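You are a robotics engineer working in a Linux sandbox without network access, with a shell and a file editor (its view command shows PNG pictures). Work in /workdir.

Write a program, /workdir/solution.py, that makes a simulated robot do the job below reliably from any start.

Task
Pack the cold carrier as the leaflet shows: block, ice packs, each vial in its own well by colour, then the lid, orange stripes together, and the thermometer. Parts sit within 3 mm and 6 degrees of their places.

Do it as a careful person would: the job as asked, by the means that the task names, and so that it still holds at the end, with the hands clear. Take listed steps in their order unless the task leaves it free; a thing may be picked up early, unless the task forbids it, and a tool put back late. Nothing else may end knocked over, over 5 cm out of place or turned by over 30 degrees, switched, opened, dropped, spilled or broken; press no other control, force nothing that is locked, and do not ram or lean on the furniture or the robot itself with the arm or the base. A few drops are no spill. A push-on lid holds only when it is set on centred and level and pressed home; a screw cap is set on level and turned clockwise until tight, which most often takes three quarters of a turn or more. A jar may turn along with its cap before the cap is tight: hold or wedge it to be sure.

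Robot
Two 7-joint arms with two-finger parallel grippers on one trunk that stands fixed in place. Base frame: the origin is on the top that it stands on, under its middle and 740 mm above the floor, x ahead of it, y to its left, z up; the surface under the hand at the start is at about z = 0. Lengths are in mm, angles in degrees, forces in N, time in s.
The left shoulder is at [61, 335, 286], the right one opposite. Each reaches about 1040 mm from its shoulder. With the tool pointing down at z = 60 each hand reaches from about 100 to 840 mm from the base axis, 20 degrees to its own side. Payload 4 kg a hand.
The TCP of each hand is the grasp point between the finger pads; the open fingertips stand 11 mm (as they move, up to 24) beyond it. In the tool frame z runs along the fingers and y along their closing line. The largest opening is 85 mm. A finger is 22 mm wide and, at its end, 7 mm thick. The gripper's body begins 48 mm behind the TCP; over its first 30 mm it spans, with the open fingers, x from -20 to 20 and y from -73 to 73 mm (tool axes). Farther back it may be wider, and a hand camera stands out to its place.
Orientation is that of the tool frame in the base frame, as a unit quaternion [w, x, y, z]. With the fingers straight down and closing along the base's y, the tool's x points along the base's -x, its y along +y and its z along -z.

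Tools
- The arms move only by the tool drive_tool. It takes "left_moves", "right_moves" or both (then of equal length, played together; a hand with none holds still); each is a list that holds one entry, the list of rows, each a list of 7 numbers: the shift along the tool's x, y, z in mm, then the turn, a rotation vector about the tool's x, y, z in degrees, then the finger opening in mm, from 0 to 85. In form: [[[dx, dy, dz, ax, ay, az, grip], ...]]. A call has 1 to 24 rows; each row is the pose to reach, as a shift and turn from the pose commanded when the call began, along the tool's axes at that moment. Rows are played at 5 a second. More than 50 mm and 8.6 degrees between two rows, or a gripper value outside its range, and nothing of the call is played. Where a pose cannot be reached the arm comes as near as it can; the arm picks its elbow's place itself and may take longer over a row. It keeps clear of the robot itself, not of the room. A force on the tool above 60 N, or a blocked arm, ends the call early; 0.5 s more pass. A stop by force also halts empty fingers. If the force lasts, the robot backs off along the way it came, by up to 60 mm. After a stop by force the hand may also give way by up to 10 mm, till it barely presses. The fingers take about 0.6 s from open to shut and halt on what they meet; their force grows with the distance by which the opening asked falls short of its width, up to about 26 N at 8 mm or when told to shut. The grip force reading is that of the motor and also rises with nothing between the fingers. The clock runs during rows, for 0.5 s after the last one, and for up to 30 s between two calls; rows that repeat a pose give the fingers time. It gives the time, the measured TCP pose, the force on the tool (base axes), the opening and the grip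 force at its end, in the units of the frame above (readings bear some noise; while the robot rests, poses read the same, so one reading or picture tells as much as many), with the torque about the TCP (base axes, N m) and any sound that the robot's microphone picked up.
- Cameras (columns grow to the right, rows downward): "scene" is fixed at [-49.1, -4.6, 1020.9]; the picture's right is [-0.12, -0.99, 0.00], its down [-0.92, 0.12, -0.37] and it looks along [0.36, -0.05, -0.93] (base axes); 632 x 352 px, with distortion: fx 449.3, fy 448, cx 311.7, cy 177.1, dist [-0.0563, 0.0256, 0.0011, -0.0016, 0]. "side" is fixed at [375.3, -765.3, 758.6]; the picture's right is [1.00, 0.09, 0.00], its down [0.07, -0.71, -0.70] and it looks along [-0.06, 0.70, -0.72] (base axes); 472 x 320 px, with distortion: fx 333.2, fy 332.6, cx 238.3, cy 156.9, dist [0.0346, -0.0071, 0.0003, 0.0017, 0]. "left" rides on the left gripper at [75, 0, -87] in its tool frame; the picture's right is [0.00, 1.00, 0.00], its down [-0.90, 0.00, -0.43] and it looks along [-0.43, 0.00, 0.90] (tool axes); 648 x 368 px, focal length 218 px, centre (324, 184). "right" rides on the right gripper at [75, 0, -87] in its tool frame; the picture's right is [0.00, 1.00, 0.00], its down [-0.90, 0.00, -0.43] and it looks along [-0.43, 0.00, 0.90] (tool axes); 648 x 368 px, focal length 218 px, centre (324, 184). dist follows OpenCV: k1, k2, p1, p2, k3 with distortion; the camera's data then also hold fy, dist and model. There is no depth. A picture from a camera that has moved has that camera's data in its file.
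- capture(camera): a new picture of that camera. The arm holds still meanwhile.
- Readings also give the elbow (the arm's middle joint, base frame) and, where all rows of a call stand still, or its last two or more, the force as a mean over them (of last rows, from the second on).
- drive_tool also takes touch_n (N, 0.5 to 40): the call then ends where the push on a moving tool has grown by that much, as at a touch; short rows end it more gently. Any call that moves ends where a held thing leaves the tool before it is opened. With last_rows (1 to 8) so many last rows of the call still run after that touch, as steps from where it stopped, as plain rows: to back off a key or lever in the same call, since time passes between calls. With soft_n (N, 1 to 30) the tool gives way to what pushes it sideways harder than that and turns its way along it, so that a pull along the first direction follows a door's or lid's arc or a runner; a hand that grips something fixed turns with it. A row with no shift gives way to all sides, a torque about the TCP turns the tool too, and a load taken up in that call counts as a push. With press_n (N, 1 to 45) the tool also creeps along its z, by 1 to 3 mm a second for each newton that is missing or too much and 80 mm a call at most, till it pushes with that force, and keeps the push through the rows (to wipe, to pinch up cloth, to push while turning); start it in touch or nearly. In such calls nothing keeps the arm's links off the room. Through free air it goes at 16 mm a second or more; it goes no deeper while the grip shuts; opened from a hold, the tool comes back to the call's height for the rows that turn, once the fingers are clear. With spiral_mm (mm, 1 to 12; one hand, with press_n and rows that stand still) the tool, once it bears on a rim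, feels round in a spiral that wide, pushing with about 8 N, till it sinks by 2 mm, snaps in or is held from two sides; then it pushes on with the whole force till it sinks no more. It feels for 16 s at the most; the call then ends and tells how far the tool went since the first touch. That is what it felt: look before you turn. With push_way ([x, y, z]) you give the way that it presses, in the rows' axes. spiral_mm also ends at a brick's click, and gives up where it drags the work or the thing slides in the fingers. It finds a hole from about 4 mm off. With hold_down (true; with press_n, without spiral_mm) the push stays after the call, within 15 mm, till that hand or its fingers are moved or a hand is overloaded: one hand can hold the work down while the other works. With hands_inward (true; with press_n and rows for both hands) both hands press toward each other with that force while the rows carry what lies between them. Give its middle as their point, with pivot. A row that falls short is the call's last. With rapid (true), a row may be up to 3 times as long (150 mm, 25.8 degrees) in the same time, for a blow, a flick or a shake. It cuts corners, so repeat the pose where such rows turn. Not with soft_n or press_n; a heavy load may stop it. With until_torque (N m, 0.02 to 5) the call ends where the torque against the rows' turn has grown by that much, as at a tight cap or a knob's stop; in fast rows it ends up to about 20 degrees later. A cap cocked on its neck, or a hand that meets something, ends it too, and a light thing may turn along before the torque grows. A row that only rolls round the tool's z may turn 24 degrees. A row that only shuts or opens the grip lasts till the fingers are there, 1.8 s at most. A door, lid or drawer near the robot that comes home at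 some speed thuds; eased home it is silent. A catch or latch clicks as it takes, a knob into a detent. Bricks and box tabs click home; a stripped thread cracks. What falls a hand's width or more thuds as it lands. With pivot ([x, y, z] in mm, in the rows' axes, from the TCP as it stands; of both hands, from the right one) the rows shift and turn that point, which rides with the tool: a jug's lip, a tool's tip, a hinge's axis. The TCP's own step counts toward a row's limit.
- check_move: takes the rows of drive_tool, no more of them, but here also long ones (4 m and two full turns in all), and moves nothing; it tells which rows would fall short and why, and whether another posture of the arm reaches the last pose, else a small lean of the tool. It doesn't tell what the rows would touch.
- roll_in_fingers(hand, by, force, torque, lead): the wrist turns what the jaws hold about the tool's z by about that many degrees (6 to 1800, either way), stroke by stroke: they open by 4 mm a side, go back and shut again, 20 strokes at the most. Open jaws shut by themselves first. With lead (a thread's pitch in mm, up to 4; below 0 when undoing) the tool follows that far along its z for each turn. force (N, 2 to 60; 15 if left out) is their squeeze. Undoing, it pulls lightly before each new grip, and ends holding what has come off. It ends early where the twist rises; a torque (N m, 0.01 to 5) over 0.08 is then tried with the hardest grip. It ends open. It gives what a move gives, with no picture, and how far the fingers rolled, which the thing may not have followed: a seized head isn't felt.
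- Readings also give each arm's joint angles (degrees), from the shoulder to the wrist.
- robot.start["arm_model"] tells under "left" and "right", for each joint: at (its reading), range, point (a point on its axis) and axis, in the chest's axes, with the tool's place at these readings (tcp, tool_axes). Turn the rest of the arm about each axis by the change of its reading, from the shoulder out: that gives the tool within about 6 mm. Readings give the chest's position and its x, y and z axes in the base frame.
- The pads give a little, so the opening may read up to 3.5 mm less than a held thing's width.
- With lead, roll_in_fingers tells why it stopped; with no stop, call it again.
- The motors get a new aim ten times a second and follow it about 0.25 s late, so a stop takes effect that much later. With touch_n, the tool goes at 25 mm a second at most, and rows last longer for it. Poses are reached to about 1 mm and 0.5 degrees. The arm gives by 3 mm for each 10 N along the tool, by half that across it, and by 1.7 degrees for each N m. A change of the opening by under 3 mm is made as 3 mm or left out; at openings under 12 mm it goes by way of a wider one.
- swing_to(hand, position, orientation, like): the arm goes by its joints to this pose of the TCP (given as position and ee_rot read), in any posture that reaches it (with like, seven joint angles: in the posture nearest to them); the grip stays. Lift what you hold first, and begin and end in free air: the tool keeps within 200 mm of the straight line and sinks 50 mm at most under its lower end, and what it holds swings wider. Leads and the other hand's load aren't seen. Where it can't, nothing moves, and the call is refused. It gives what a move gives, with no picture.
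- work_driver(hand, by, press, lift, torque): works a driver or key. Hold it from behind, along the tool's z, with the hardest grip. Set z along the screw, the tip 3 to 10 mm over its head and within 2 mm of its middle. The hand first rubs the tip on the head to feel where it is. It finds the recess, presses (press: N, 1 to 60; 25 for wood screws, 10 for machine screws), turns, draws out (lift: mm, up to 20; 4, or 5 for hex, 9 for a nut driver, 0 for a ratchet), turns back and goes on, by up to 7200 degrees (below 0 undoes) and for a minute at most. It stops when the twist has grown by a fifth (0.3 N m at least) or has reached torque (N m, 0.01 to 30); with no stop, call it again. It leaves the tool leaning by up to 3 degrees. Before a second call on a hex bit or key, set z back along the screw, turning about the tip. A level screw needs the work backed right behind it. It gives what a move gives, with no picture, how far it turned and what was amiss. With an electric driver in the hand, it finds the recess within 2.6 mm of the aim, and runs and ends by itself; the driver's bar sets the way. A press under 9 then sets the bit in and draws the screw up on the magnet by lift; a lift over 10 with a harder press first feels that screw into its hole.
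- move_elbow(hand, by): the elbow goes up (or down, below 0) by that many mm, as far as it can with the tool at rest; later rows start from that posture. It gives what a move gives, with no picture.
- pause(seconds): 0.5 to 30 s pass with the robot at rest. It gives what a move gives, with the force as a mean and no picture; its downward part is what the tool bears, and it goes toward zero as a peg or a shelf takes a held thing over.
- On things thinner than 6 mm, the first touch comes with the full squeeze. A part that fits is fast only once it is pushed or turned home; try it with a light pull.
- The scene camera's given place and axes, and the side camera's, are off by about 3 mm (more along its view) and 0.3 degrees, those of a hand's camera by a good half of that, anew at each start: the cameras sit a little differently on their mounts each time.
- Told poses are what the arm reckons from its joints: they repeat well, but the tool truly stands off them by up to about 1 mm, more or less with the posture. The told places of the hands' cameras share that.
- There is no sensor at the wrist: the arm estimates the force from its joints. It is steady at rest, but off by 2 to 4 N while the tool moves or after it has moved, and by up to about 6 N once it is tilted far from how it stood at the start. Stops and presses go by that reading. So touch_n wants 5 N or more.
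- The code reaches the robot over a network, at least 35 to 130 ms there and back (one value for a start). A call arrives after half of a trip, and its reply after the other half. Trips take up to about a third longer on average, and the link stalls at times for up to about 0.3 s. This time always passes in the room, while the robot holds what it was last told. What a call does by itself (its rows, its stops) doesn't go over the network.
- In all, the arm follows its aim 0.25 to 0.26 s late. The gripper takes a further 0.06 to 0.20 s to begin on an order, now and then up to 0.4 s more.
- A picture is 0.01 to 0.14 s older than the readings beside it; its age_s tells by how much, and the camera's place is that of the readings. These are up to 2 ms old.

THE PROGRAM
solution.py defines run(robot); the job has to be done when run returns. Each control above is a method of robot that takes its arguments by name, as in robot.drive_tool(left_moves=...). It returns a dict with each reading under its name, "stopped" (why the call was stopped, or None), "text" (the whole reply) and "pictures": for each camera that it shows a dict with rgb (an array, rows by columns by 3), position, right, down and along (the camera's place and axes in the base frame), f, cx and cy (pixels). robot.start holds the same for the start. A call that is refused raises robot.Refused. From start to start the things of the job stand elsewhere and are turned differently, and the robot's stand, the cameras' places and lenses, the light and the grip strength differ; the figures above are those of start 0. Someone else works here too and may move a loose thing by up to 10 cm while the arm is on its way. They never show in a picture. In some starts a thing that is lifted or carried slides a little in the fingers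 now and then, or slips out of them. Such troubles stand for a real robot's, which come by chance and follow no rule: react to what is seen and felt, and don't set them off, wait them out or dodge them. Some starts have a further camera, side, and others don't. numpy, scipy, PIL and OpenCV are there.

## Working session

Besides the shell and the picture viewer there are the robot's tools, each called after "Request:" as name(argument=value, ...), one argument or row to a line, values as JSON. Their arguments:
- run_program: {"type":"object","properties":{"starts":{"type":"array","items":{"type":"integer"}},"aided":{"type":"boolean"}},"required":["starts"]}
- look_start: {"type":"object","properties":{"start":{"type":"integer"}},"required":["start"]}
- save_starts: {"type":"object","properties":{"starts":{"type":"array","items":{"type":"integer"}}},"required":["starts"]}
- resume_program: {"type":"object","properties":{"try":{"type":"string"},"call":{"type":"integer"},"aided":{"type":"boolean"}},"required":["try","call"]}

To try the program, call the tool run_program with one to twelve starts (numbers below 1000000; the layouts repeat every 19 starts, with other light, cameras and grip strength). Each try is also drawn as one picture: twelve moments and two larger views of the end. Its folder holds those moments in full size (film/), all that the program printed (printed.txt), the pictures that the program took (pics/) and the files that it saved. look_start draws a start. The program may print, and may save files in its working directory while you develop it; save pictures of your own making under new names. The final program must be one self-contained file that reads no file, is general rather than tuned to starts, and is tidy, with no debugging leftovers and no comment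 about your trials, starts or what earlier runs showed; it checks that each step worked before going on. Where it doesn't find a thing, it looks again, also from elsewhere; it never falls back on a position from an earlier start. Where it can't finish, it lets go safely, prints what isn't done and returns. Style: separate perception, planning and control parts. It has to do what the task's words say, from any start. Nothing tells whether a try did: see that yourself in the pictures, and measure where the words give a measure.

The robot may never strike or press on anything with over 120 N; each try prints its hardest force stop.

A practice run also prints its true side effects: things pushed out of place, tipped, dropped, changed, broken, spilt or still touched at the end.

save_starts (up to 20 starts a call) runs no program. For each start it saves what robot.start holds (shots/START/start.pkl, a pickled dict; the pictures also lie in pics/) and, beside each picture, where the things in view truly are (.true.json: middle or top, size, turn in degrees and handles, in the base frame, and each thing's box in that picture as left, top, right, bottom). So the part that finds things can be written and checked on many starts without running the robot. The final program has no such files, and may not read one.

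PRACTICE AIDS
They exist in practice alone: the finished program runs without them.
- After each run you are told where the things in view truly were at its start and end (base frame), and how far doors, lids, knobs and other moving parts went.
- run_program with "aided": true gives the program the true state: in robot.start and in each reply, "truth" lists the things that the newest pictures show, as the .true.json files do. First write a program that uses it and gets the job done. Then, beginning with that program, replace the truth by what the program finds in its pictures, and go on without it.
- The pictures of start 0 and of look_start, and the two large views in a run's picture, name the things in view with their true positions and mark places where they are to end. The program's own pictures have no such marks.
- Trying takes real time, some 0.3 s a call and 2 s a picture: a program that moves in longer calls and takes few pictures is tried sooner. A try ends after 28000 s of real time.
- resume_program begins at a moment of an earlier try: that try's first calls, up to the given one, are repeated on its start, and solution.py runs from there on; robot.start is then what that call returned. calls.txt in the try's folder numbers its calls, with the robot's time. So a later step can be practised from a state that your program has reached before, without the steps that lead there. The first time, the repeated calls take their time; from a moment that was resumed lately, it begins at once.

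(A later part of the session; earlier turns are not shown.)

View /workdir/view/m.png

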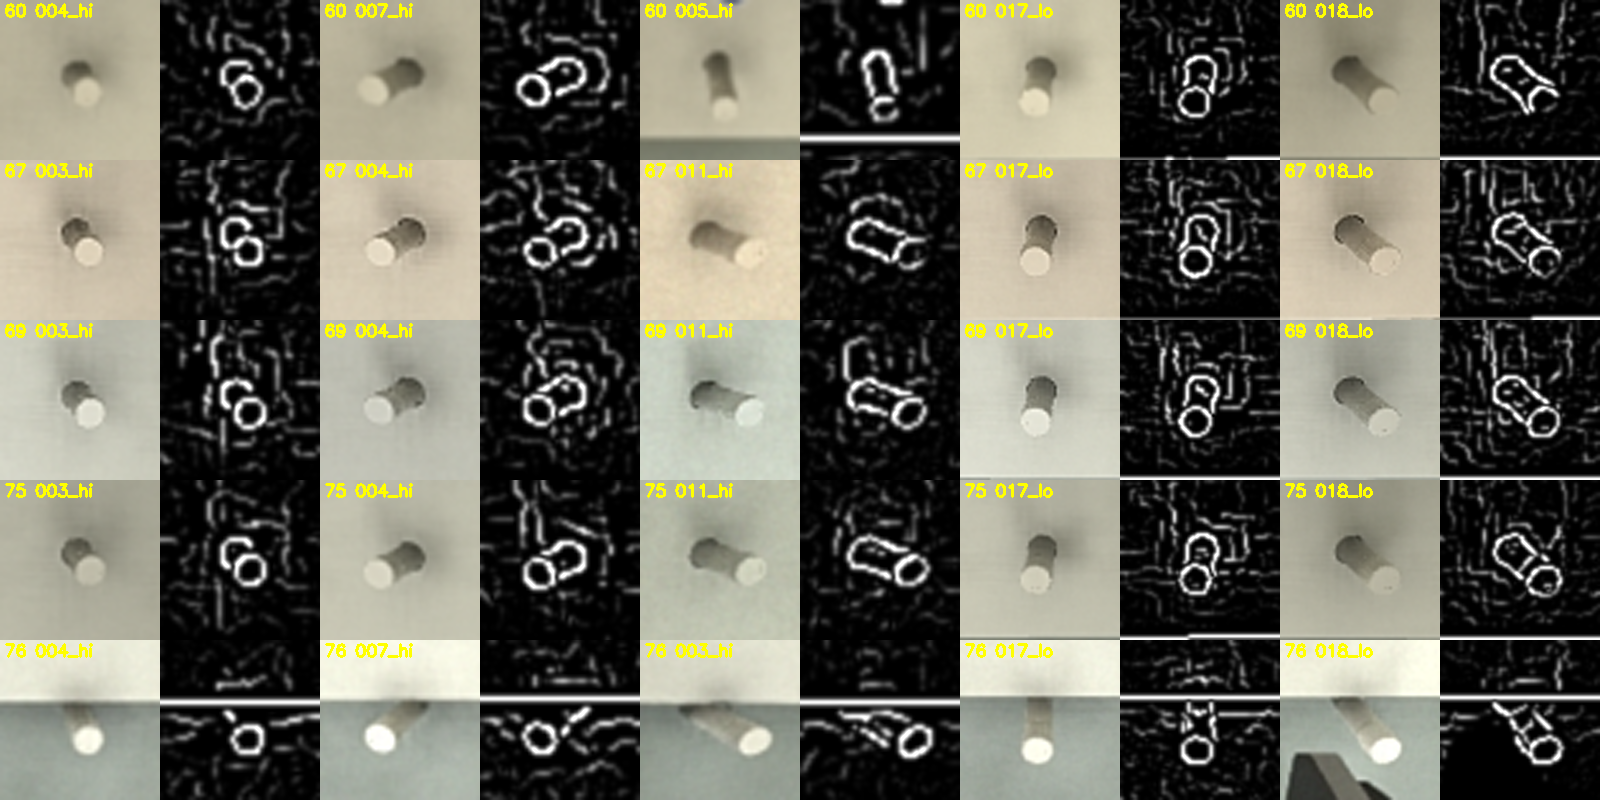

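```bash
cd /workdir; ls -la . src dev; cat build.sh; cat src/a_geometry.py src/b_things.py
```

```text
.:
total 52
drwxr-xr-x  9 agent agent 4096 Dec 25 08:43 .
drwxr-xr-x 22 root  root  4096 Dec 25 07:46 ..
-rwxr-xr-x  1 agent agent  190 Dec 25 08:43 build.sh
drwxr-xr-x  2 agent agent 4096 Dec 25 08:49 dev
drwxr-xr-x  2 agent agent 4096 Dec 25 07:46 pics
drwxr-xr-x 26 agent agent 4096 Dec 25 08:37 runs
drwxr-xr-x 61 agent agent 4096 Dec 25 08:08 shots
-rw-r--r--  1 agent agent 4677 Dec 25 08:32 solution.py
drwxr-xr-x  2 agent agent 4096 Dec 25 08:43 src
drwxr-xr-x  3 agent agent 4096 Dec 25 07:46 start0
drwxr-xr-x  2 agent agent 4096 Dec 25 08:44 view

dev:
total 112
drwxr-xr-x 2 agent agent  4096 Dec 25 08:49 .
drwxr-xr-x 9 agent agent  4096 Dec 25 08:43 ..
-rw-r--r-- 1 agent agent  3485 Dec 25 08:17 ba.py
-rw-r--r-- 1 agent agent  1241 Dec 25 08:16 ba1.py
-rw-r--r-- 1 agent agent   518 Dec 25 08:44 cache.py
-rw-r--r-- 1 agent agent   735 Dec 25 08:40 data.py
-rw-r--r-- 1 agent agent  3816 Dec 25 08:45 dims.py
-rw-r--r-- 1 agent agent  3009 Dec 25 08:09 fcal.py
-rw-r--r-- 1 agent agent   989 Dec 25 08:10 fcal2.py
-rw-r--r-- 1 agent agent  1224 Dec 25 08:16 fcal3.py
-rw-r--r-- 1 agent agent  1239 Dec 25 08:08 fing.py
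-rw-r--r-- 1 agent agent  2159 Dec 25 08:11 lib0.py
-rw-r--r-- 1 agent agent  3005 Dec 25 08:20 lib1.py
-rw-r--r-- 1 agent agent  2906 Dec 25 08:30 lib2.py
-rw-r--r-- 1 agent agent   746 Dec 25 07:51 mont.py
-rw-r--r-- 1 agent agent  1573 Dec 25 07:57 pk.py
-rw-r--r-- 1 agent agent  1209 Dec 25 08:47 s1.py
-rw-r--r-- 1 agent agent  1297 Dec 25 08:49 s2.py
-rw-r--r-- 1 agent agent 28216 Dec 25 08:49 sol.py
-rw-r--r-- 1 agent agent  1044 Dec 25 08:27 tab.py
-rw-r--r-- 1 agent agent   909 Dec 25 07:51 tr.py
-rw-r--r-- 1 agent agent  2047 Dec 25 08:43 tv.py

src:
total 40
drwxr-xr-x 2 agent agent  4096 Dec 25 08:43 .
drwxr-xr-x 9 agent agent  4096 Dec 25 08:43 ..
-rw-r--r-- 1 agent agent  5838 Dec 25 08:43 a_geometry.py
-rw-r--r-- 1 agent agent  3396 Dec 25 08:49 b_things.py
-rw-r--r-- 1 agent agent 18982 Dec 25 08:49 c_perception.py
#!/bin/bash
cd /workdir; cat src/[a-z]_*.py > dev/sol.py
if [ "$1" = final ]; then cp dev/sol.py solution.py; fi
if [ "$1" = debug ]; then cat dev/sol.py dev/debug_tail.py > solution.py; fi
"""Packs the cold carrier as its leaflet shows.

Lengths are in mm, angles in degrees, poses are 4 x 4 matrices in the base frame. The file has
five parts: geometry, the things of the job, perception, planning and control.
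"""
import itertools
from dataclasses import dataclass, field

import cv2
import numpy as np
from numpy.linalg import inv, norm
from scipy.optimize import least_squares
from scipy.spatial.transform import Rotation

# ======================================================================================
# Geometry
# ======================================================================================


def shift(x=0.0, y=0.0, z=0.0):
    pose = np.eye(4)
    pose[:3, 3] = x, y, z
    return pose


def turn(x=0.0, y=0.0, z=0.0):
    """The pose that turns by a rotation vector."""
    pose = np.eye(4)
    pose[:3, :3] = cv2.Rodrigues(np.radians([x, y, z]))[0]
    return pose


def rotation_vector(pose):
    return np.degrees(Rotation.from_matrix(pose[:3, :3]).as_rotvec())


def carry(pose, points):
    """Points of a pose's own frame in the outer frame; a stack of poses gives a stack."""
    if pose.ndim == 2:
        return points @ pose[:3, :3].T + pose[:3, 3]
    return points @ pose[:, :3, :3].transpose(0, 2, 1) + pose[:, None, :3, 3]


def heading(vector):
    return np.degrees(np.arctan2(vector[1], vector[0]))


def wrap(angle):
    return (angle + 180) % 360 - 180


def tilt(pose):
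    """The angle between a pose's z axis and straight up."""
    return np.degrees(np.arccos(np.clip(pose[2, 2], -1, 1)))


def unit(vectors):
    return vectors / np.maximum(norm(vectors, axis=-1, keepdims=True), 1e-9)


def spots(xs, ys, zs):
    return np.array(list(itertools.product(xs, ys, zs)), float)


class Prism:
    """An upright prism whose section is a rounded rectangle or a circle."""

    def __init__(self, length, width, radius, bottom, top, x=0.0, y=0.0):
        self.radius, self.bottom, self.top = radius, bottom, top
        self.middle = np.array([x, y, (bottom + top) / 2])
        self.half = np.array([length, width, top - bottom]) / 2
        self.core = self.half[:2] - radius

    def ring(self, spacing):
        """Points round the section, their outward normals and the length that each stands for."""
        points, normals, lengths = [], [], []
        for quarter, corner in enumerate(self.core * [[1, 1], [-1, 1], [-1, -1], [1, -1]]):
            out = np.array([np.cos(quarter * np.pi / 2), np.sin(quarter * np.pi / 2)])
            back = np.array([out[1], -out[0]])
            straight, arc = 2 * self.core[1 - quarter % 2], self.radius * np.pi / 2
            count = int(np.ceil(straight / spacing))
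            for k in range(count):
                points.append(corner + self.radius * out + back * straight * (k + 0.5) / count)
                normals.append(out)
                lengths.append(straight / count)
            count = round(arc / spacing) if self.core.any() else max(2, round(arc / spacing))
            for k in range(count):
                angle = (quarter + (k + 0.5) / count) * np.pi / 2
                normals.append([np.cos(angle), np.sin(angle)])
                points.append(corner + self.radius * np.array(normals[-1]))
                lengths.append(arc / count)
        return np.array(points) + self.middle[:2], np.array(normals), np.array(lengths)

    def flank(self, eyes, side):
        """Where the section's outline turns away from each eye, on its left or right side."""
        eyes = eyes[:, :2] - self.middle[:2]
        point = np.zeros_like(eyes)
        for _ in range(3):
            normal = unit(point - eyes)[:, ::-1] * [-side, side]
            point = np.sign(normal) * self.core + self.radius * normal
        return point + self.middle[:2], (np.abs(eyes) > self.half[:2] + 5).any(axis=1)

    def distance(self, points):
        """The distance of points from the prism, below zero inside it."""
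        offset = np.abs(points - self.middle)
        flat = offset[..., :2] - self.core
        sideways = (np.hypot(*np.moveaxis(np.maximum(flat, 0), -1, 0))
                    + np.minimum(flat.max(axis=-1), 0) - self.radius)
        upward = offset[..., 2] - self.half[2]
        return (np.hypot(np.maximum(sideways, 0), np.maximum(upward, 0))
                + np.minimum(np.maximum(sideways, upward), 0))

    def hides(self, points, eye, margin):
        """Whether the prism, grown by the margin, stands between each point and the eye."""
        start, ray = points - self.middle, eye - points + 1e-9
        half = self.half + margin
        if self.core.any():
            half[:2] -= 0.3 * self.radius * (margin < 0)
        ends = np.array([(-half - start) / ray, (half - start) / ray])
        enter = np.maximum(ends.min(axis=0).max(axis=-1), 0)
        leave = np.minimum(ends.max(axis=0).min(axis=-1), 1)
        if self.core.any():
            return enter < leave
        start, ray = start[..., :2], ray[..., :2]
        nearest = np.clip(-(start * ray).sum(-1) / (ray * ray).sum(-1), enter, leave)
        return (enter < leave) & (norm(start + nearest[..., None] * ray, axis=-1) < half[0])

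    def surface(self, spacing):
        """Points all over the prism's sides and ends."""
        ring = self.ring(spacing)[0] - self.middle[:2]
        levels = np.linspace(-1, 1, 1 + int(np.ceil(2 * self.half[2] / spacing)))
        scales = np.linspace(1, 0, 1 + int(np.ceil(self.half[:2].min() / spacing)))[1:]
        rings = [(1, level) for level in levels] + list(itertools.product(scales, (-1, 1)))
        return self.middle + np.vstack([
            np.column_stack([ring * scale, np.full(len(ring), level * self.half[2])])
            for scale, level in rings])


def cylinder(diameter, bottom, top, x=0.0, y=0.0):
    return Prism(diameter, diameter, diameter / 2, bottom, top, x, y)


# ======================================================================================
# The things of the job. Each has its frame in the middle of its foot, with z up.
# ======================================================================================


@dataclass(eq=False)
class Shape:
    solids: list                                 # prisms that make up its body
    marks: list = field(default_factory=list)    # (flat prism, 1 if darker inside, -1 if lighter)
    patches: list = field(default_factory=list)  # (colour, points that show it)
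    marks_only: bool = False                     # the solids' edges are not to be seen
    outlines: dict = field(default_factory=dict)

    def __post_init__(self):
        self.skin = np.vstack([solid.surface(min(12.0, solid.half.max())) for solid in self.solids])
        self.middle = (self.skin.min(axis=0) + self.skin.max(axis=0)) / 2
        self.reach = norm(self.skin - self.middle, axis=1).max()
        self.round = not any(solid.core.any() for solid in self.solids)
        self.probes = self.middle + self.reach * spots(*([[0], [0], (-1, 1)] if self.round
                                                         else [(-1, 1), [0], (0, 1)]))


@dataclass(eq=False)
class Thing:
    name: str
    shape: Shape
    pose: np.ndarray = None

    @property
    def middle(self):
        return carry(self.pose, self.shape.middle)


WELLS = {"green": (-34, 14), "red": (0, 14), "white": (34, 14),
         "yellow": (-34, -14), "black": (0, -14), "blue": (34, -14)}
SLOTS = (-68, 68)
PORT = (56, 34)
BOARD_TOP = 16

BASE = Shape(
    [Prism(195.1, 115.1, 11.3, 0.7, 41.7), Prism(170.2, 89.2, 2.3, 41.7, 52)],
    [(Prism(99.4, 55.2, 0, 51.5, 51.5), 1), (Prism(160, 6, 0, 42.4, 42.4, y=-53), 0)]
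    + [(Prism(19.3, 57, 0, 51.5, 51.5, x=x), 1) for x in SLOTS],
    [("orange", spots((-70, -35, 0, 35, 70), [-53], [42.5])),
     ("dark", spots((-70, 0, 70), (-36, 36), [52]))])
BLOCK = Shape(
    [Prism(97, 53.2, 1.5, 1, 42)],
    [(cylinder(14.3, 42, 42, x, y), 1) for x, y in WELLS.values()],
    [("dim", spots((-34, 0, 34), (-14, 14), [42])), ("plain", spots((-17, 17), (-14, 14), [42]))])
ICE_PACK = Shape(
    [Prism(17.9, 55.6, 5, 2.5, 63.5)],
    patches=[("ice", spots((-5, 5), (-22, 0, 22), (20, 40, 60)))])
LID = Shape(
    [Prism(196, 116, 12.8, 0, 69.3), Prism(58, 15.1, 2.2, 70, 92.5)],
    [(cylinder(18.5, 69.8, 69.8, *PORT), -1), (cylinder(6, 69.8, 69.8, *PORT), 1)],
    [("navy", spots((-88, -50, 88), (-48, 0, 48), [70])), ("dark", spots((-20, 0, 20), [0], [92])),
     ("plain", spots((52, 60), (30, 38), [70]))])
VIALS = {colour: Shape([cylinder(13, 39, 50), cylinder(12.4, 0, 36)],
                       patches=[(colour, spots([0], [0], (16, 24, 31, 43, 49)))])
         for colour in WELLS}
THERMOMETER = Shape([cylinder(31.6, 35.5, 47.7), cylinder(4.2, 0, 35.5)])
BOARD = Shape(
    [Prism(260, 280, 6, 0, 15.5)],
    patches=[("cream", spots((-115, -60, 0, 60, 115), (-125, -60, 0, 60, 125), [16]))])
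VIAL_BOARD = Shape(
    BOARD.solids + [cylinder(16, 16, 38, 75, 75)],
    [(cylinder(14.5, 16, 16, x, y), 1) for x in (-75, 0, 75) for y in (-25, -90)], BOARD.patches)
LEAFLET = Shape(
    [Prism(420, 300, 0, -100, 0, y=150)], [(Prism(420, 300, 0, 0, 0, y=150), -1)],
    [("cream", spots((-205, -70, 70, 205), (5, 50), [0]))], marks_only=True)
LEAFLET_STANCE = shift(z=5) @ turn(z=-90) @ turn(x=60)
```

```bash
cd /workdir; cat src/c_perception.py
```

```text
# ======================================================================================
# Perception
# ======================================================================================

HUES = {"red": (0, 18), "orange": (-38, 16), "yellow": (-79, 16), "green": (-140, 22),
        "blue": (120, 16), "navy": (137, 12), "ice": (156, 10)}
CAMERA_MOUNT = shift(75.1, 0, -87.1) @ turn(y=-25.49) @ turn(z=90)


def fingertip(opening):
    """How far the fingertips stand beyond the TCP."""
    return np.sqrt(57.15 ** 2 - (opening / 2 - 5.8) ** 2) - 32.8


def finger_pieces(opening):
    """The corners of the convex pieces of both fingers, in the tool frame."""
    y, z = opening / 2, fingertip(opening)
    pad = [(11, y, z), (11, y + 7, z), (11, y + 8, z - 38), (11, y, z - 38)]
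    links = [(12, y + 7, z - 19), (12, y + 12, z - 19), (13.5, y + 32, z - 52),
             (13.5, y / 2 + 54, -100), (19.5, 5, -88), (19.5, y + 1, z - 42)]
    return [np.vstack([np.multiply(piece, (x, side, 1)) for x in (-1, 1)])
            for piece in (pad, links) for side in (-1, 1)]


def sample(image, uv, smooth=True):
    """The image's values at a two-dimensional array of places."""
    return cv2.remap(image, uv.astype(np.float32), None,
                     cv2.INTER_LINEAR if smooth else cv2.INTER_NEAREST)


class View:
    """A picture of a hand camera with the camera's pose, and what is derived from it."""

    def __init__(self, picture, camera, opening):
        self.camera, self.eye = camera, camera[:3, 3]
        self.focal = picture["f"]
        self.centre = np.array([picture["cx"], picture["cy"]]) - 0.5
        self.rgb = picture["rgb"].astype(np.float32)
        red, green, blue = np.moveaxis(self.rgb, -1, 0)
        self.channels = np.dstack([0.3 * red + 0.59 * green + 0.11 * blue,
                                   1.5 * (red - green), 0.75 * (red + green) - 1.5 * blue])
        self.channels[..., 1:] = cv2.GaussianBlur(self.channels[..., 1:], (0, 0), 0.6)
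        self.clear = self._clear_of_gripper(opening)
        self.edges, self.noise = self._find_edges()
        self.maps = {}

    def _clear_of_gripper(self, opening):
        clear = np.ones(self.rgb.shape[:2], np.uint8)
        for piece in finger_pieces(opening):
            uv = self.pixels(carry(inv(CAMERA_MOUNT), piece))
            cv2.fillConvexPoly(clear, cv2.convexHull(np.round(uv).astype(np.int32)), 0)
        clear[int(self.centre[1] + 0.64 * self.focal):] = 0
        return cv2.erode(clear, np.ones((5, 5)), borderValue=0)

    def _find_edges(self):
        """Thin edges as vectors of their doubled angle, and the slope that the grain causes."""
        smooth = cv2.GaussianBlur(self.channels, (0, 0), 0.8)
        dx, dy = (cv2.Sobel(smooth, cv2.CV_32F, *order, scale=1 / 8) for order in ((1, 0), (0, 1)))
        doubled = (dx * dx - dy * dy).sum(axis=2) + 2j * (dx * dy).sum(axis=2)
        slope, angle = np.sqrt(np.abs(doubled)), np.angle(doubled)
        noise = max(1.5, 2.0 * float(np.median(slope[self.clear > 0])))
        grid = np.dstack(np.indices(slope.shape)[::-1])
        across = np.dstack([np.cos(angle / 2), np.sin(angle / 2)])
        near, far = ([sample(slope, grid + side * step * across) for side in (-1, 1)]
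                     for step in (1.0, 3.0))
        ridge = (slope - np.minimum(*far)).clip(0) * (slope >= np.maximum(*near)) * self.clear
        weight = ridge ** 2 / (ridge ** 2 + noise ** 2)
        return np.dstack([weight * np.cos(angle), weight * np.sin(angle)]), noise

    def spread_edges(self, blur):
        """The edges, widened so that a line that passes nearby still meets them."""
        if blur not in self.maps:
            spread = cv2.GaussianBlur(self.edges, (0, 0), blur) * (2.5 * blur)
            self.maps[blur] = spread / np.maximum(norm(spread, axis=2, keepdims=True), 1)
        return self.maps[blur]

    def likeness(self, colour):
        """How much each pixel has that colour, from 0 to 1, whatever the light is like."""
        if "chroma" not in self.maps:
            logs = np.log(cv2.GaussianBlur(self.rgb, (0, 0), 0.6) + 5)
            chroma = (logs[..., 0] - logs[..., 1]) + 1j * (logs[..., 2] - logs[..., 1])
            grey = (np.abs(chroma + 0.12j) < 0.2) & (self.clear > 0)
            cast = np.median(chroma[grey].real) + 1j * np.median(chroma[grey].imag)
            self.maps["chroma"] = chroma - cast
            self.maps["light"] = logs[..., 1] - np.median(logs[..., 1][grey])
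        if colour not in self.maps:
            chroma, light = self.maps["chroma"], self.maps["light"]
            vivid = np.clip((np.abs(chroma) - 0.14) / 0.16, 0, 1)
            if colour in HUES:
                hue, width = HUES[colour]
                like = vivid * np.exp(-0.5 * (wrap(np.angle(chroma, deg=True) - hue) / width) ** 2)
            else:
                start, full = {"white": (-0.4, 0.1), "cream": (0, 0.25), "plain": (-0.5, -0.1), "dim": (0.2, -0.3),
                               "dark": (-0.15, -0.5), "black": (-0.15, -0.5)}[colour]
                like = (1 - vivid) * np.clip((light - start) / (full - start), 0, 1)
            self.maps[colour] = like.astype(np.float32)
        return self.maps[colour]

    def pixels(self, points):
        """Where points of the camera's frame lie in the picture."""
        return points[..., :2] / np.maximum(points[..., 2:], 1) * self.focal + self.centre

    def shows(self, points):
        """Whether points of the base frame lie in the picture, clear of the gripper."""
        uv = self.pixels(carry(inv(self.camera), np.reshape(points, (-1, 3))))
        column, row = np.round(uv).astype(int).T
        rows, columns = self.clear.shape
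        return self.clear[row.clip(0, rows - 1), column.clip(0, columns - 1)] > 0

    def hidden(self, points, things):
        """Whether one of the things stands in front of each point of the base frame."""
        hidden = np.zeros(points.shape[:-1], bool)
        for thing in things:
            back = inv(thing.pose)
            own, eye = carry(back, points), carry(back, self.eye)
            for solid in thing.shape.solids:
                hidden |= solid.hides(own, eye, 0.5 if solid.top > 20 else -0.5)
        return hidden


class Outline:
    """Points along all the edges that a shape may show."""

    def __init__(self, shape, spacing):
        self.shape = shape
        solids = [] if shape.marks_only else shape.solids
        rings = [(solid, height, face, 1, 0) for solid in solids
                 for height, face in ((solid.top, 1), (solid.bottom, -1))
                 if solid.half[:2].max() > spacing / 2]
        rings += [(mark, mark.top, 1, 0, darker) for mark, darker in shape.marks]
        rows = [[x, y, height, -ny, nx, 0, nx * sided, ny * sided, face, length, darker]
                for prism, height, face, sided, darker in rings
                for (x, y), (nx, ny), length in zip(*prism.ring(spacing))]
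        self.fixed = len(rows)
        self.flanks = []
        for solid, side in itertools.product(solids, (-1, 1)):
            count = int(np.ceil(2 * solid.half[2] / spacing))
            length = 2 * solid.half[2] / count
            self.flanks.append((solid, side, slice(len(rows), len(rows) + count)))
            rows += [[0, 0, solid.bottom + (k + 0.5) * length, 0, 0, 1, 0, 0, 0, length, 0]
                     for k in range(count)]
        rows = np.array(rows, np.float32)
        self.points, self.tangents, self.sides = rows[:, :3], rows[:, 3:6], rows[:, 6:8]
        self.faces, self.lengths, self.darker = rows[:, 8:].T

    @classmethod
    def of(cls, shape, spacing):
        if spacing not in shape.outlines:
            shape.outlines[spacing] = cls(shape, spacing)
        return shape.outlines[spacing]

    def project(self, view, poses):
        """For a stack of poses: the points in the shape's frame and in the camera's, their
        pixels, the edges' directions there, and the length in pixels that each point shows."""
        local = (inv(view.camera) @ poses).astype(np.float32)
        eyes = -np.einsum("nij,ni->nj", local[:, :3, :3], local[:, :3, 3])
        facing = ((eyes[:, :2] @ self.sides.T > (self.points[:, :2] * self.sides).sum(axis=1))
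                  | ((eyes[:, 2:] - self.points[:, 2]) * self.faces > 0))
        points = np.tile(self.points, (len(poses), 1, 1))
        for solid, side, span in self.flanks:
            place, outside = solid.flank(eyes, side)
            points[:, span, :2], facing[:, span] = place[:, None], outside[:, None]
        seen = carry(local, points)
        depth = np.maximum(seen[..., 2:], 1)
        rays = seen[..., :2] / depth
        tangents = self.tangents @ local[:, :3, :3].transpose(0, 2, 1)
        along = (tangents[..., :2] - rays * tangents[..., 2:]) * (view.focal / depth)
        scale = np.hypot(along[..., 0], along[..., 1]) + 1e-6
        uv = rays * view.focal + view.centre.astype(np.float32)
        length = facing * sample(view.clear, uv, smooth=False) * scale * self.lengths
        return points, seen, uv, along / scale[..., None], length

    def hidden(self, view, pose, points, others):
        """Which of the points the shape's own body or other things hide."""
        eye = carry(inv(pose), view.eye)
        hidden = view.hidden(carry(pose, points), others)
        for solid in self.shape.solids:
            hidden |= solid.hides(points, eye, -1.2)
        return hidden


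def in_sight(shape, poses, view):
    """The indices of the poses that the view shows from nearby, in handy portions."""
    middles = carry(poses, shape.middle[None])[:, 0]
    near = norm(middles - view.eye, axis=1) < 1.35 * view.eye[2] + shape.reach
    chosen = np.flatnonzero(near & (view.shows(middles) | (shape.reach > 80)))
    return [chosen[first:first + 2000] for first in range(0, len(chosen), 2000)]


def rate_colours(shape, poses, views):
    """A quick measure of how well the views show the shape's colours at each pose."""
    sums = np.zeros((2, max(1, len(shape.patches)), len(poses)))
    for view in views if shape.patches else ():
        for part in in_sight(shape, poses, view):
            local = inv(view.camera) @ poses[part]
            for index, (colour, points) in enumerate(shape.patches):
                uv = view.pixels(carry(local, points))
                clear = sample(view.clear, uv, smooth=False)
                sums[0, index, part] += (sample(view.likeness(colour), uv) * clear).mean(axis=1)
                sums[1, index, part] += clear.mean(axis=1)
    return (sums[0] / (sums[1] + 0.3)).mean(axis=0)


def rate_edges(shape, poses, views, step):
    """A quick measure of how well the views show the shape's edges within a step of each pose."""
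    outline = Outline.of(shape, max(9.0, round(shape.reach / 2.5)))
    matched, total = np.zeros((2, len(poses)))
    for view in views:
        blur = max(0.7, round(step * view.focal / view.eye[2] * 0.8) / 2)
        for part in in_sight(shape, poses, view):
            _, _, uv, along, length = outline.project(view, poses[part])
            matched[part] += (edge_match(view, blur, uv, along) * length).sum(axis=1)
            total[part] += length.sum(axis=1)
    return matched / (total + 2 * shape.reach)


def edge_match(view, blur, uv, along):
    """1 where the picture has an edge in that direction, -1 where one runs across it."""
    found = sample(view.spread_edges(blur), uv)
    x, y = along[..., 0], along[..., 1]
    return found[..., 0] * (y * y - x * x) - found[..., 1] * (2 * x * y)


def judge(shape, pose, views, others):
    """The share of the shape's visible edges and colours that the views bear out, and the
    length of those edges in pixels."""
    outline = Outline.of(shape, 2.0 if shape.reach < 50 else 5.0)
    matched = total = 0.0
    colours = np.zeros((len(shape.patches), 2))
    for view in views:
        points, _, uv, along, length = outline.project(view, pose[None])
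        if not length.any():
            continue
        length = length * ~outline.hidden(view, pose, points[0], others)
        matched += (edge_match(view, 0.9, uv, along) * length).sum()
        total += length.sum()
        for sums, (colour, points) in zip(colours, shape.patches):
            points = carry(pose, points)
            shown = view.shows(points) & ~view.hidden(points, others)
            uv = view.pixels(carry(inv(view.camera), points))
            sums += sample(view.likeness(colour), uv[None])[0] @ shown, shown.sum()
    colour = np.mean([like / count for like, count in colours if count] or [1.0])
    return matched / (total + shape.reach), colour, total


def find_steps(view, uv, normals, darker, reach):
    """The distance along each normal to the clearest step in colour, and its clearness."""
    offsets = np.arange(-reach - 2, reach + 2.01, 0.25)
    line = uv[:, None] + offsets[:, None] * normals[:, None]
    aside = normals[:, None, ::-1] * [0.7, -0.7]
    profile = (sample(view.channels, line + aside) + sample(view.channels, line - aside)) / 2
    kernel = np.arange(-7, 8) * np.exp(-0.5 * (np.arange(-7, 8) / 2.4) ** 2)
    change = cv2.filter2D(profile, -1, kernel[None] * 4 / (kernel @ np.arange(-7, 8)))
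    slope = norm(change, axis=2) * (change[..., 0] * darker[:, None] >= 0)
    before, here, after = slope[:, 7:-9], slope[:, 8:-8], slope[:, 9:-7]
    merit = np.sqrt(here) * np.exp(-(offsets[8:-8] / reach) ** 2) * (here > before) * (here >= after)
    best = np.arange(len(uv)), merit.argmax(axis=1)
    before, here, after = before[best], here[best], after[best]
    fraction = 0.5 * (before - after) / np.minimum(before - 2 * here + after, -1e-6)
    clearness = (merit[best] > 0) * here ** 2 / (here ** 2 + (2 * view.noise) ** 2)
    return offsets[8:-8][best[1]] + 0.25 * fraction.clip(-1, 1), clearness


def fit(shape, guess, views, others, freedom, reaches=(4, 3, 2, 1.5, 1.5)):
    """Moves a guessed pose till the shape's edges lie on those of the views.

    freedom tells how far the shape's middle may shift along, and the shape turn about, the
    axes of the base frame.
    """
    outline = Outline.of(shape, 2.0 if shape.reach < 50 else 5.0)
    middle = carry(guess, shape.middle)
    stiffness = np.diag(1 / np.square(freedom, dtype=float))
    pose, change, hidden = guess, np.zeros(6), {}
    for reach in reaches:
        rows, misses, weights = [], [], []
        for view in views:
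            points, seen, uv, along, length = (a[0] for a in outline.project(view, pose[None]))
            if not length.any():
                continue
            if view not in hidden or reach == reaches[2]:
                hidden[view] = outline.hidden(view, pose, points, others)
            use = (length > 0.2) & ~hidden[view]
            if not use.any():
                continue
            normals, seen = along[use, ::-1] * [-1, 1], seen[use]
            offset, clearness = find_steps(view, uv[use], normals, outline.darker[use], reach)
            depthwise = -(normals * seen[:, :2]).sum(axis=1) / seen[:, 2]
            pull = np.column_stack([normals, depthwise]) * view.focal / seen[:, 2:]
            pull = pull @ view.camera[:3, :3].T
            lever = carry(pose, points[use] - shape.middle) - pose[:3, 3]
            rows.append(np.hstack([pull, np.radians(np.cross(lever, pull))]))
            misses.append(offset)
            weights.append(clearness * np.minimum(length[use], 3) * (1 + np.abs(outline.darker[use])))
        if not rows:
            break
        rows, misses, weights = np.vstack(rows), np.concatenate(misses), np.concatenate(weights)
        step = np.zeros(6)
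        for scale in reach * np.array([0.6, 0.4, 0.25, 0.25]):
            weighted = rows.T * (weights / (1 + ((misses - rows @ step) / scale) ** 2) ** 2)
            step = np.linalg.solve(weighted @ rows + stiffness, weighted @ misses - stiffness @ change)
        change += step
        pose = shift(*(middle + change[:3])) @ turn(*change[3:]) @ shift(*-middle) @ guess
    return pose


def best_apart(poses, scores, count, spacing, shape):
    """The best poses, leaving out those that nearly repeat a better one."""
    order = np.argsort(-scores)[:40 * count]
    probes = carry(poses[order], shape.probes).reshape(len(order), -1)
    kept, open_ = [], np.ones(len(order), bool)
    while open_.any() and len(kept) < count:
        kept.append(open_.argmax())
        open_ &= np.abs(probes - probes[kept[-1]]).max(axis=1) > spacing
    return poses[order[kept]], scores[order[kept]]


def search(shape, stances, area, views, step, freedom, beam=60):
    """The most likely poses of a shape that has one of the stances somewhere in the area.

    A stance is a pose whose place in x and y is left open; the area is (x0, x1, y0, y1).
    """
    places = spots(np.arange(area[0], area[1] + step, step),
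                   np.arange(area[2], area[3] + step, step), [0])
    poses = np.repeat(np.array(stances), len(places), axis=0)
    poses[:, :3, 3] += np.tile(places, (len(stances), 1))
    colours = rate_colours(shape, poses, views)
    likely = colours >= 0.6 * colours.max()
    poses = poses[likely]
    scores = rate_edges(shape, poses, views, step) + 0.5 * colours[likely]
    dice = np.random.default_rng(0)
    loose = np.array(freedom) > 1
    while step > 1.2:
        poses, scores = best_apart(poses, scores, beam, 1.5 * step, shape)
        step, beam = step / 1.6, max(6, int(beam / 1.6))
        for _ in range(2):
            moves = dice.uniform(-1, 1, (len(poses), 24, 6)) * loose * step
            moves[:, 0] = 0
            turns = Rotation.from_rotvec(moves[..., 3:].reshape(-1, 3) / shape.reach).as_matrix()
            trials = np.repeat(poses, 24, axis=0)
            middles = carry(trials, shape.middle[None])[:, 0] + moves[..., :3].reshape(-1, 3)
            trials[:, :3, :3] = turns @ trials[:, :3, :3]
            trials[:, :3, 3] = middles - trials[:, :3, :3] @ shape.middle
            rated = rate_edges(shape, trials, views, step) + 0.5 * rate_colours(shape, trials, views)
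            rated = rated.reshape(-1, 24)
            poses = trials.reshape(-1, 24, 4, 4)[np.arange(len(poses)), rated.argmax(axis=1)]
            scores = rated.max(axis=1)
    return best_apart(poses, scores, beam, 4, shape)[0]


def stances(shape, step, tilts=((0, 0),), heights=(0,), yaws=(0, 360)):
    """Poses of a shape about the z axis, tilted about its x and y and resting at a height."""
    poses = []
    for lean, height in itertools.product(tilts, heights):
        pose = turn(*lean)
        middle = carry(pose, shape.middle)
        low = 0 if lean == (0, 0) else carry(pose, shape.skin)[:, 2].min()
        pose = shift(-middle[0], -middle[1], height - low) @ pose
        count = 1 if shape.round and abs(pose[2, 2]) > 0.99 else int(
            np.ceil(np.radians(yaws[1] - yaws[0]) * shape.reach / (1.5 * step)))
        poses += [turn(z=yaw) @ pose for yaw in np.linspace(*yaws, count, endpoint=False)]
    return poses
```

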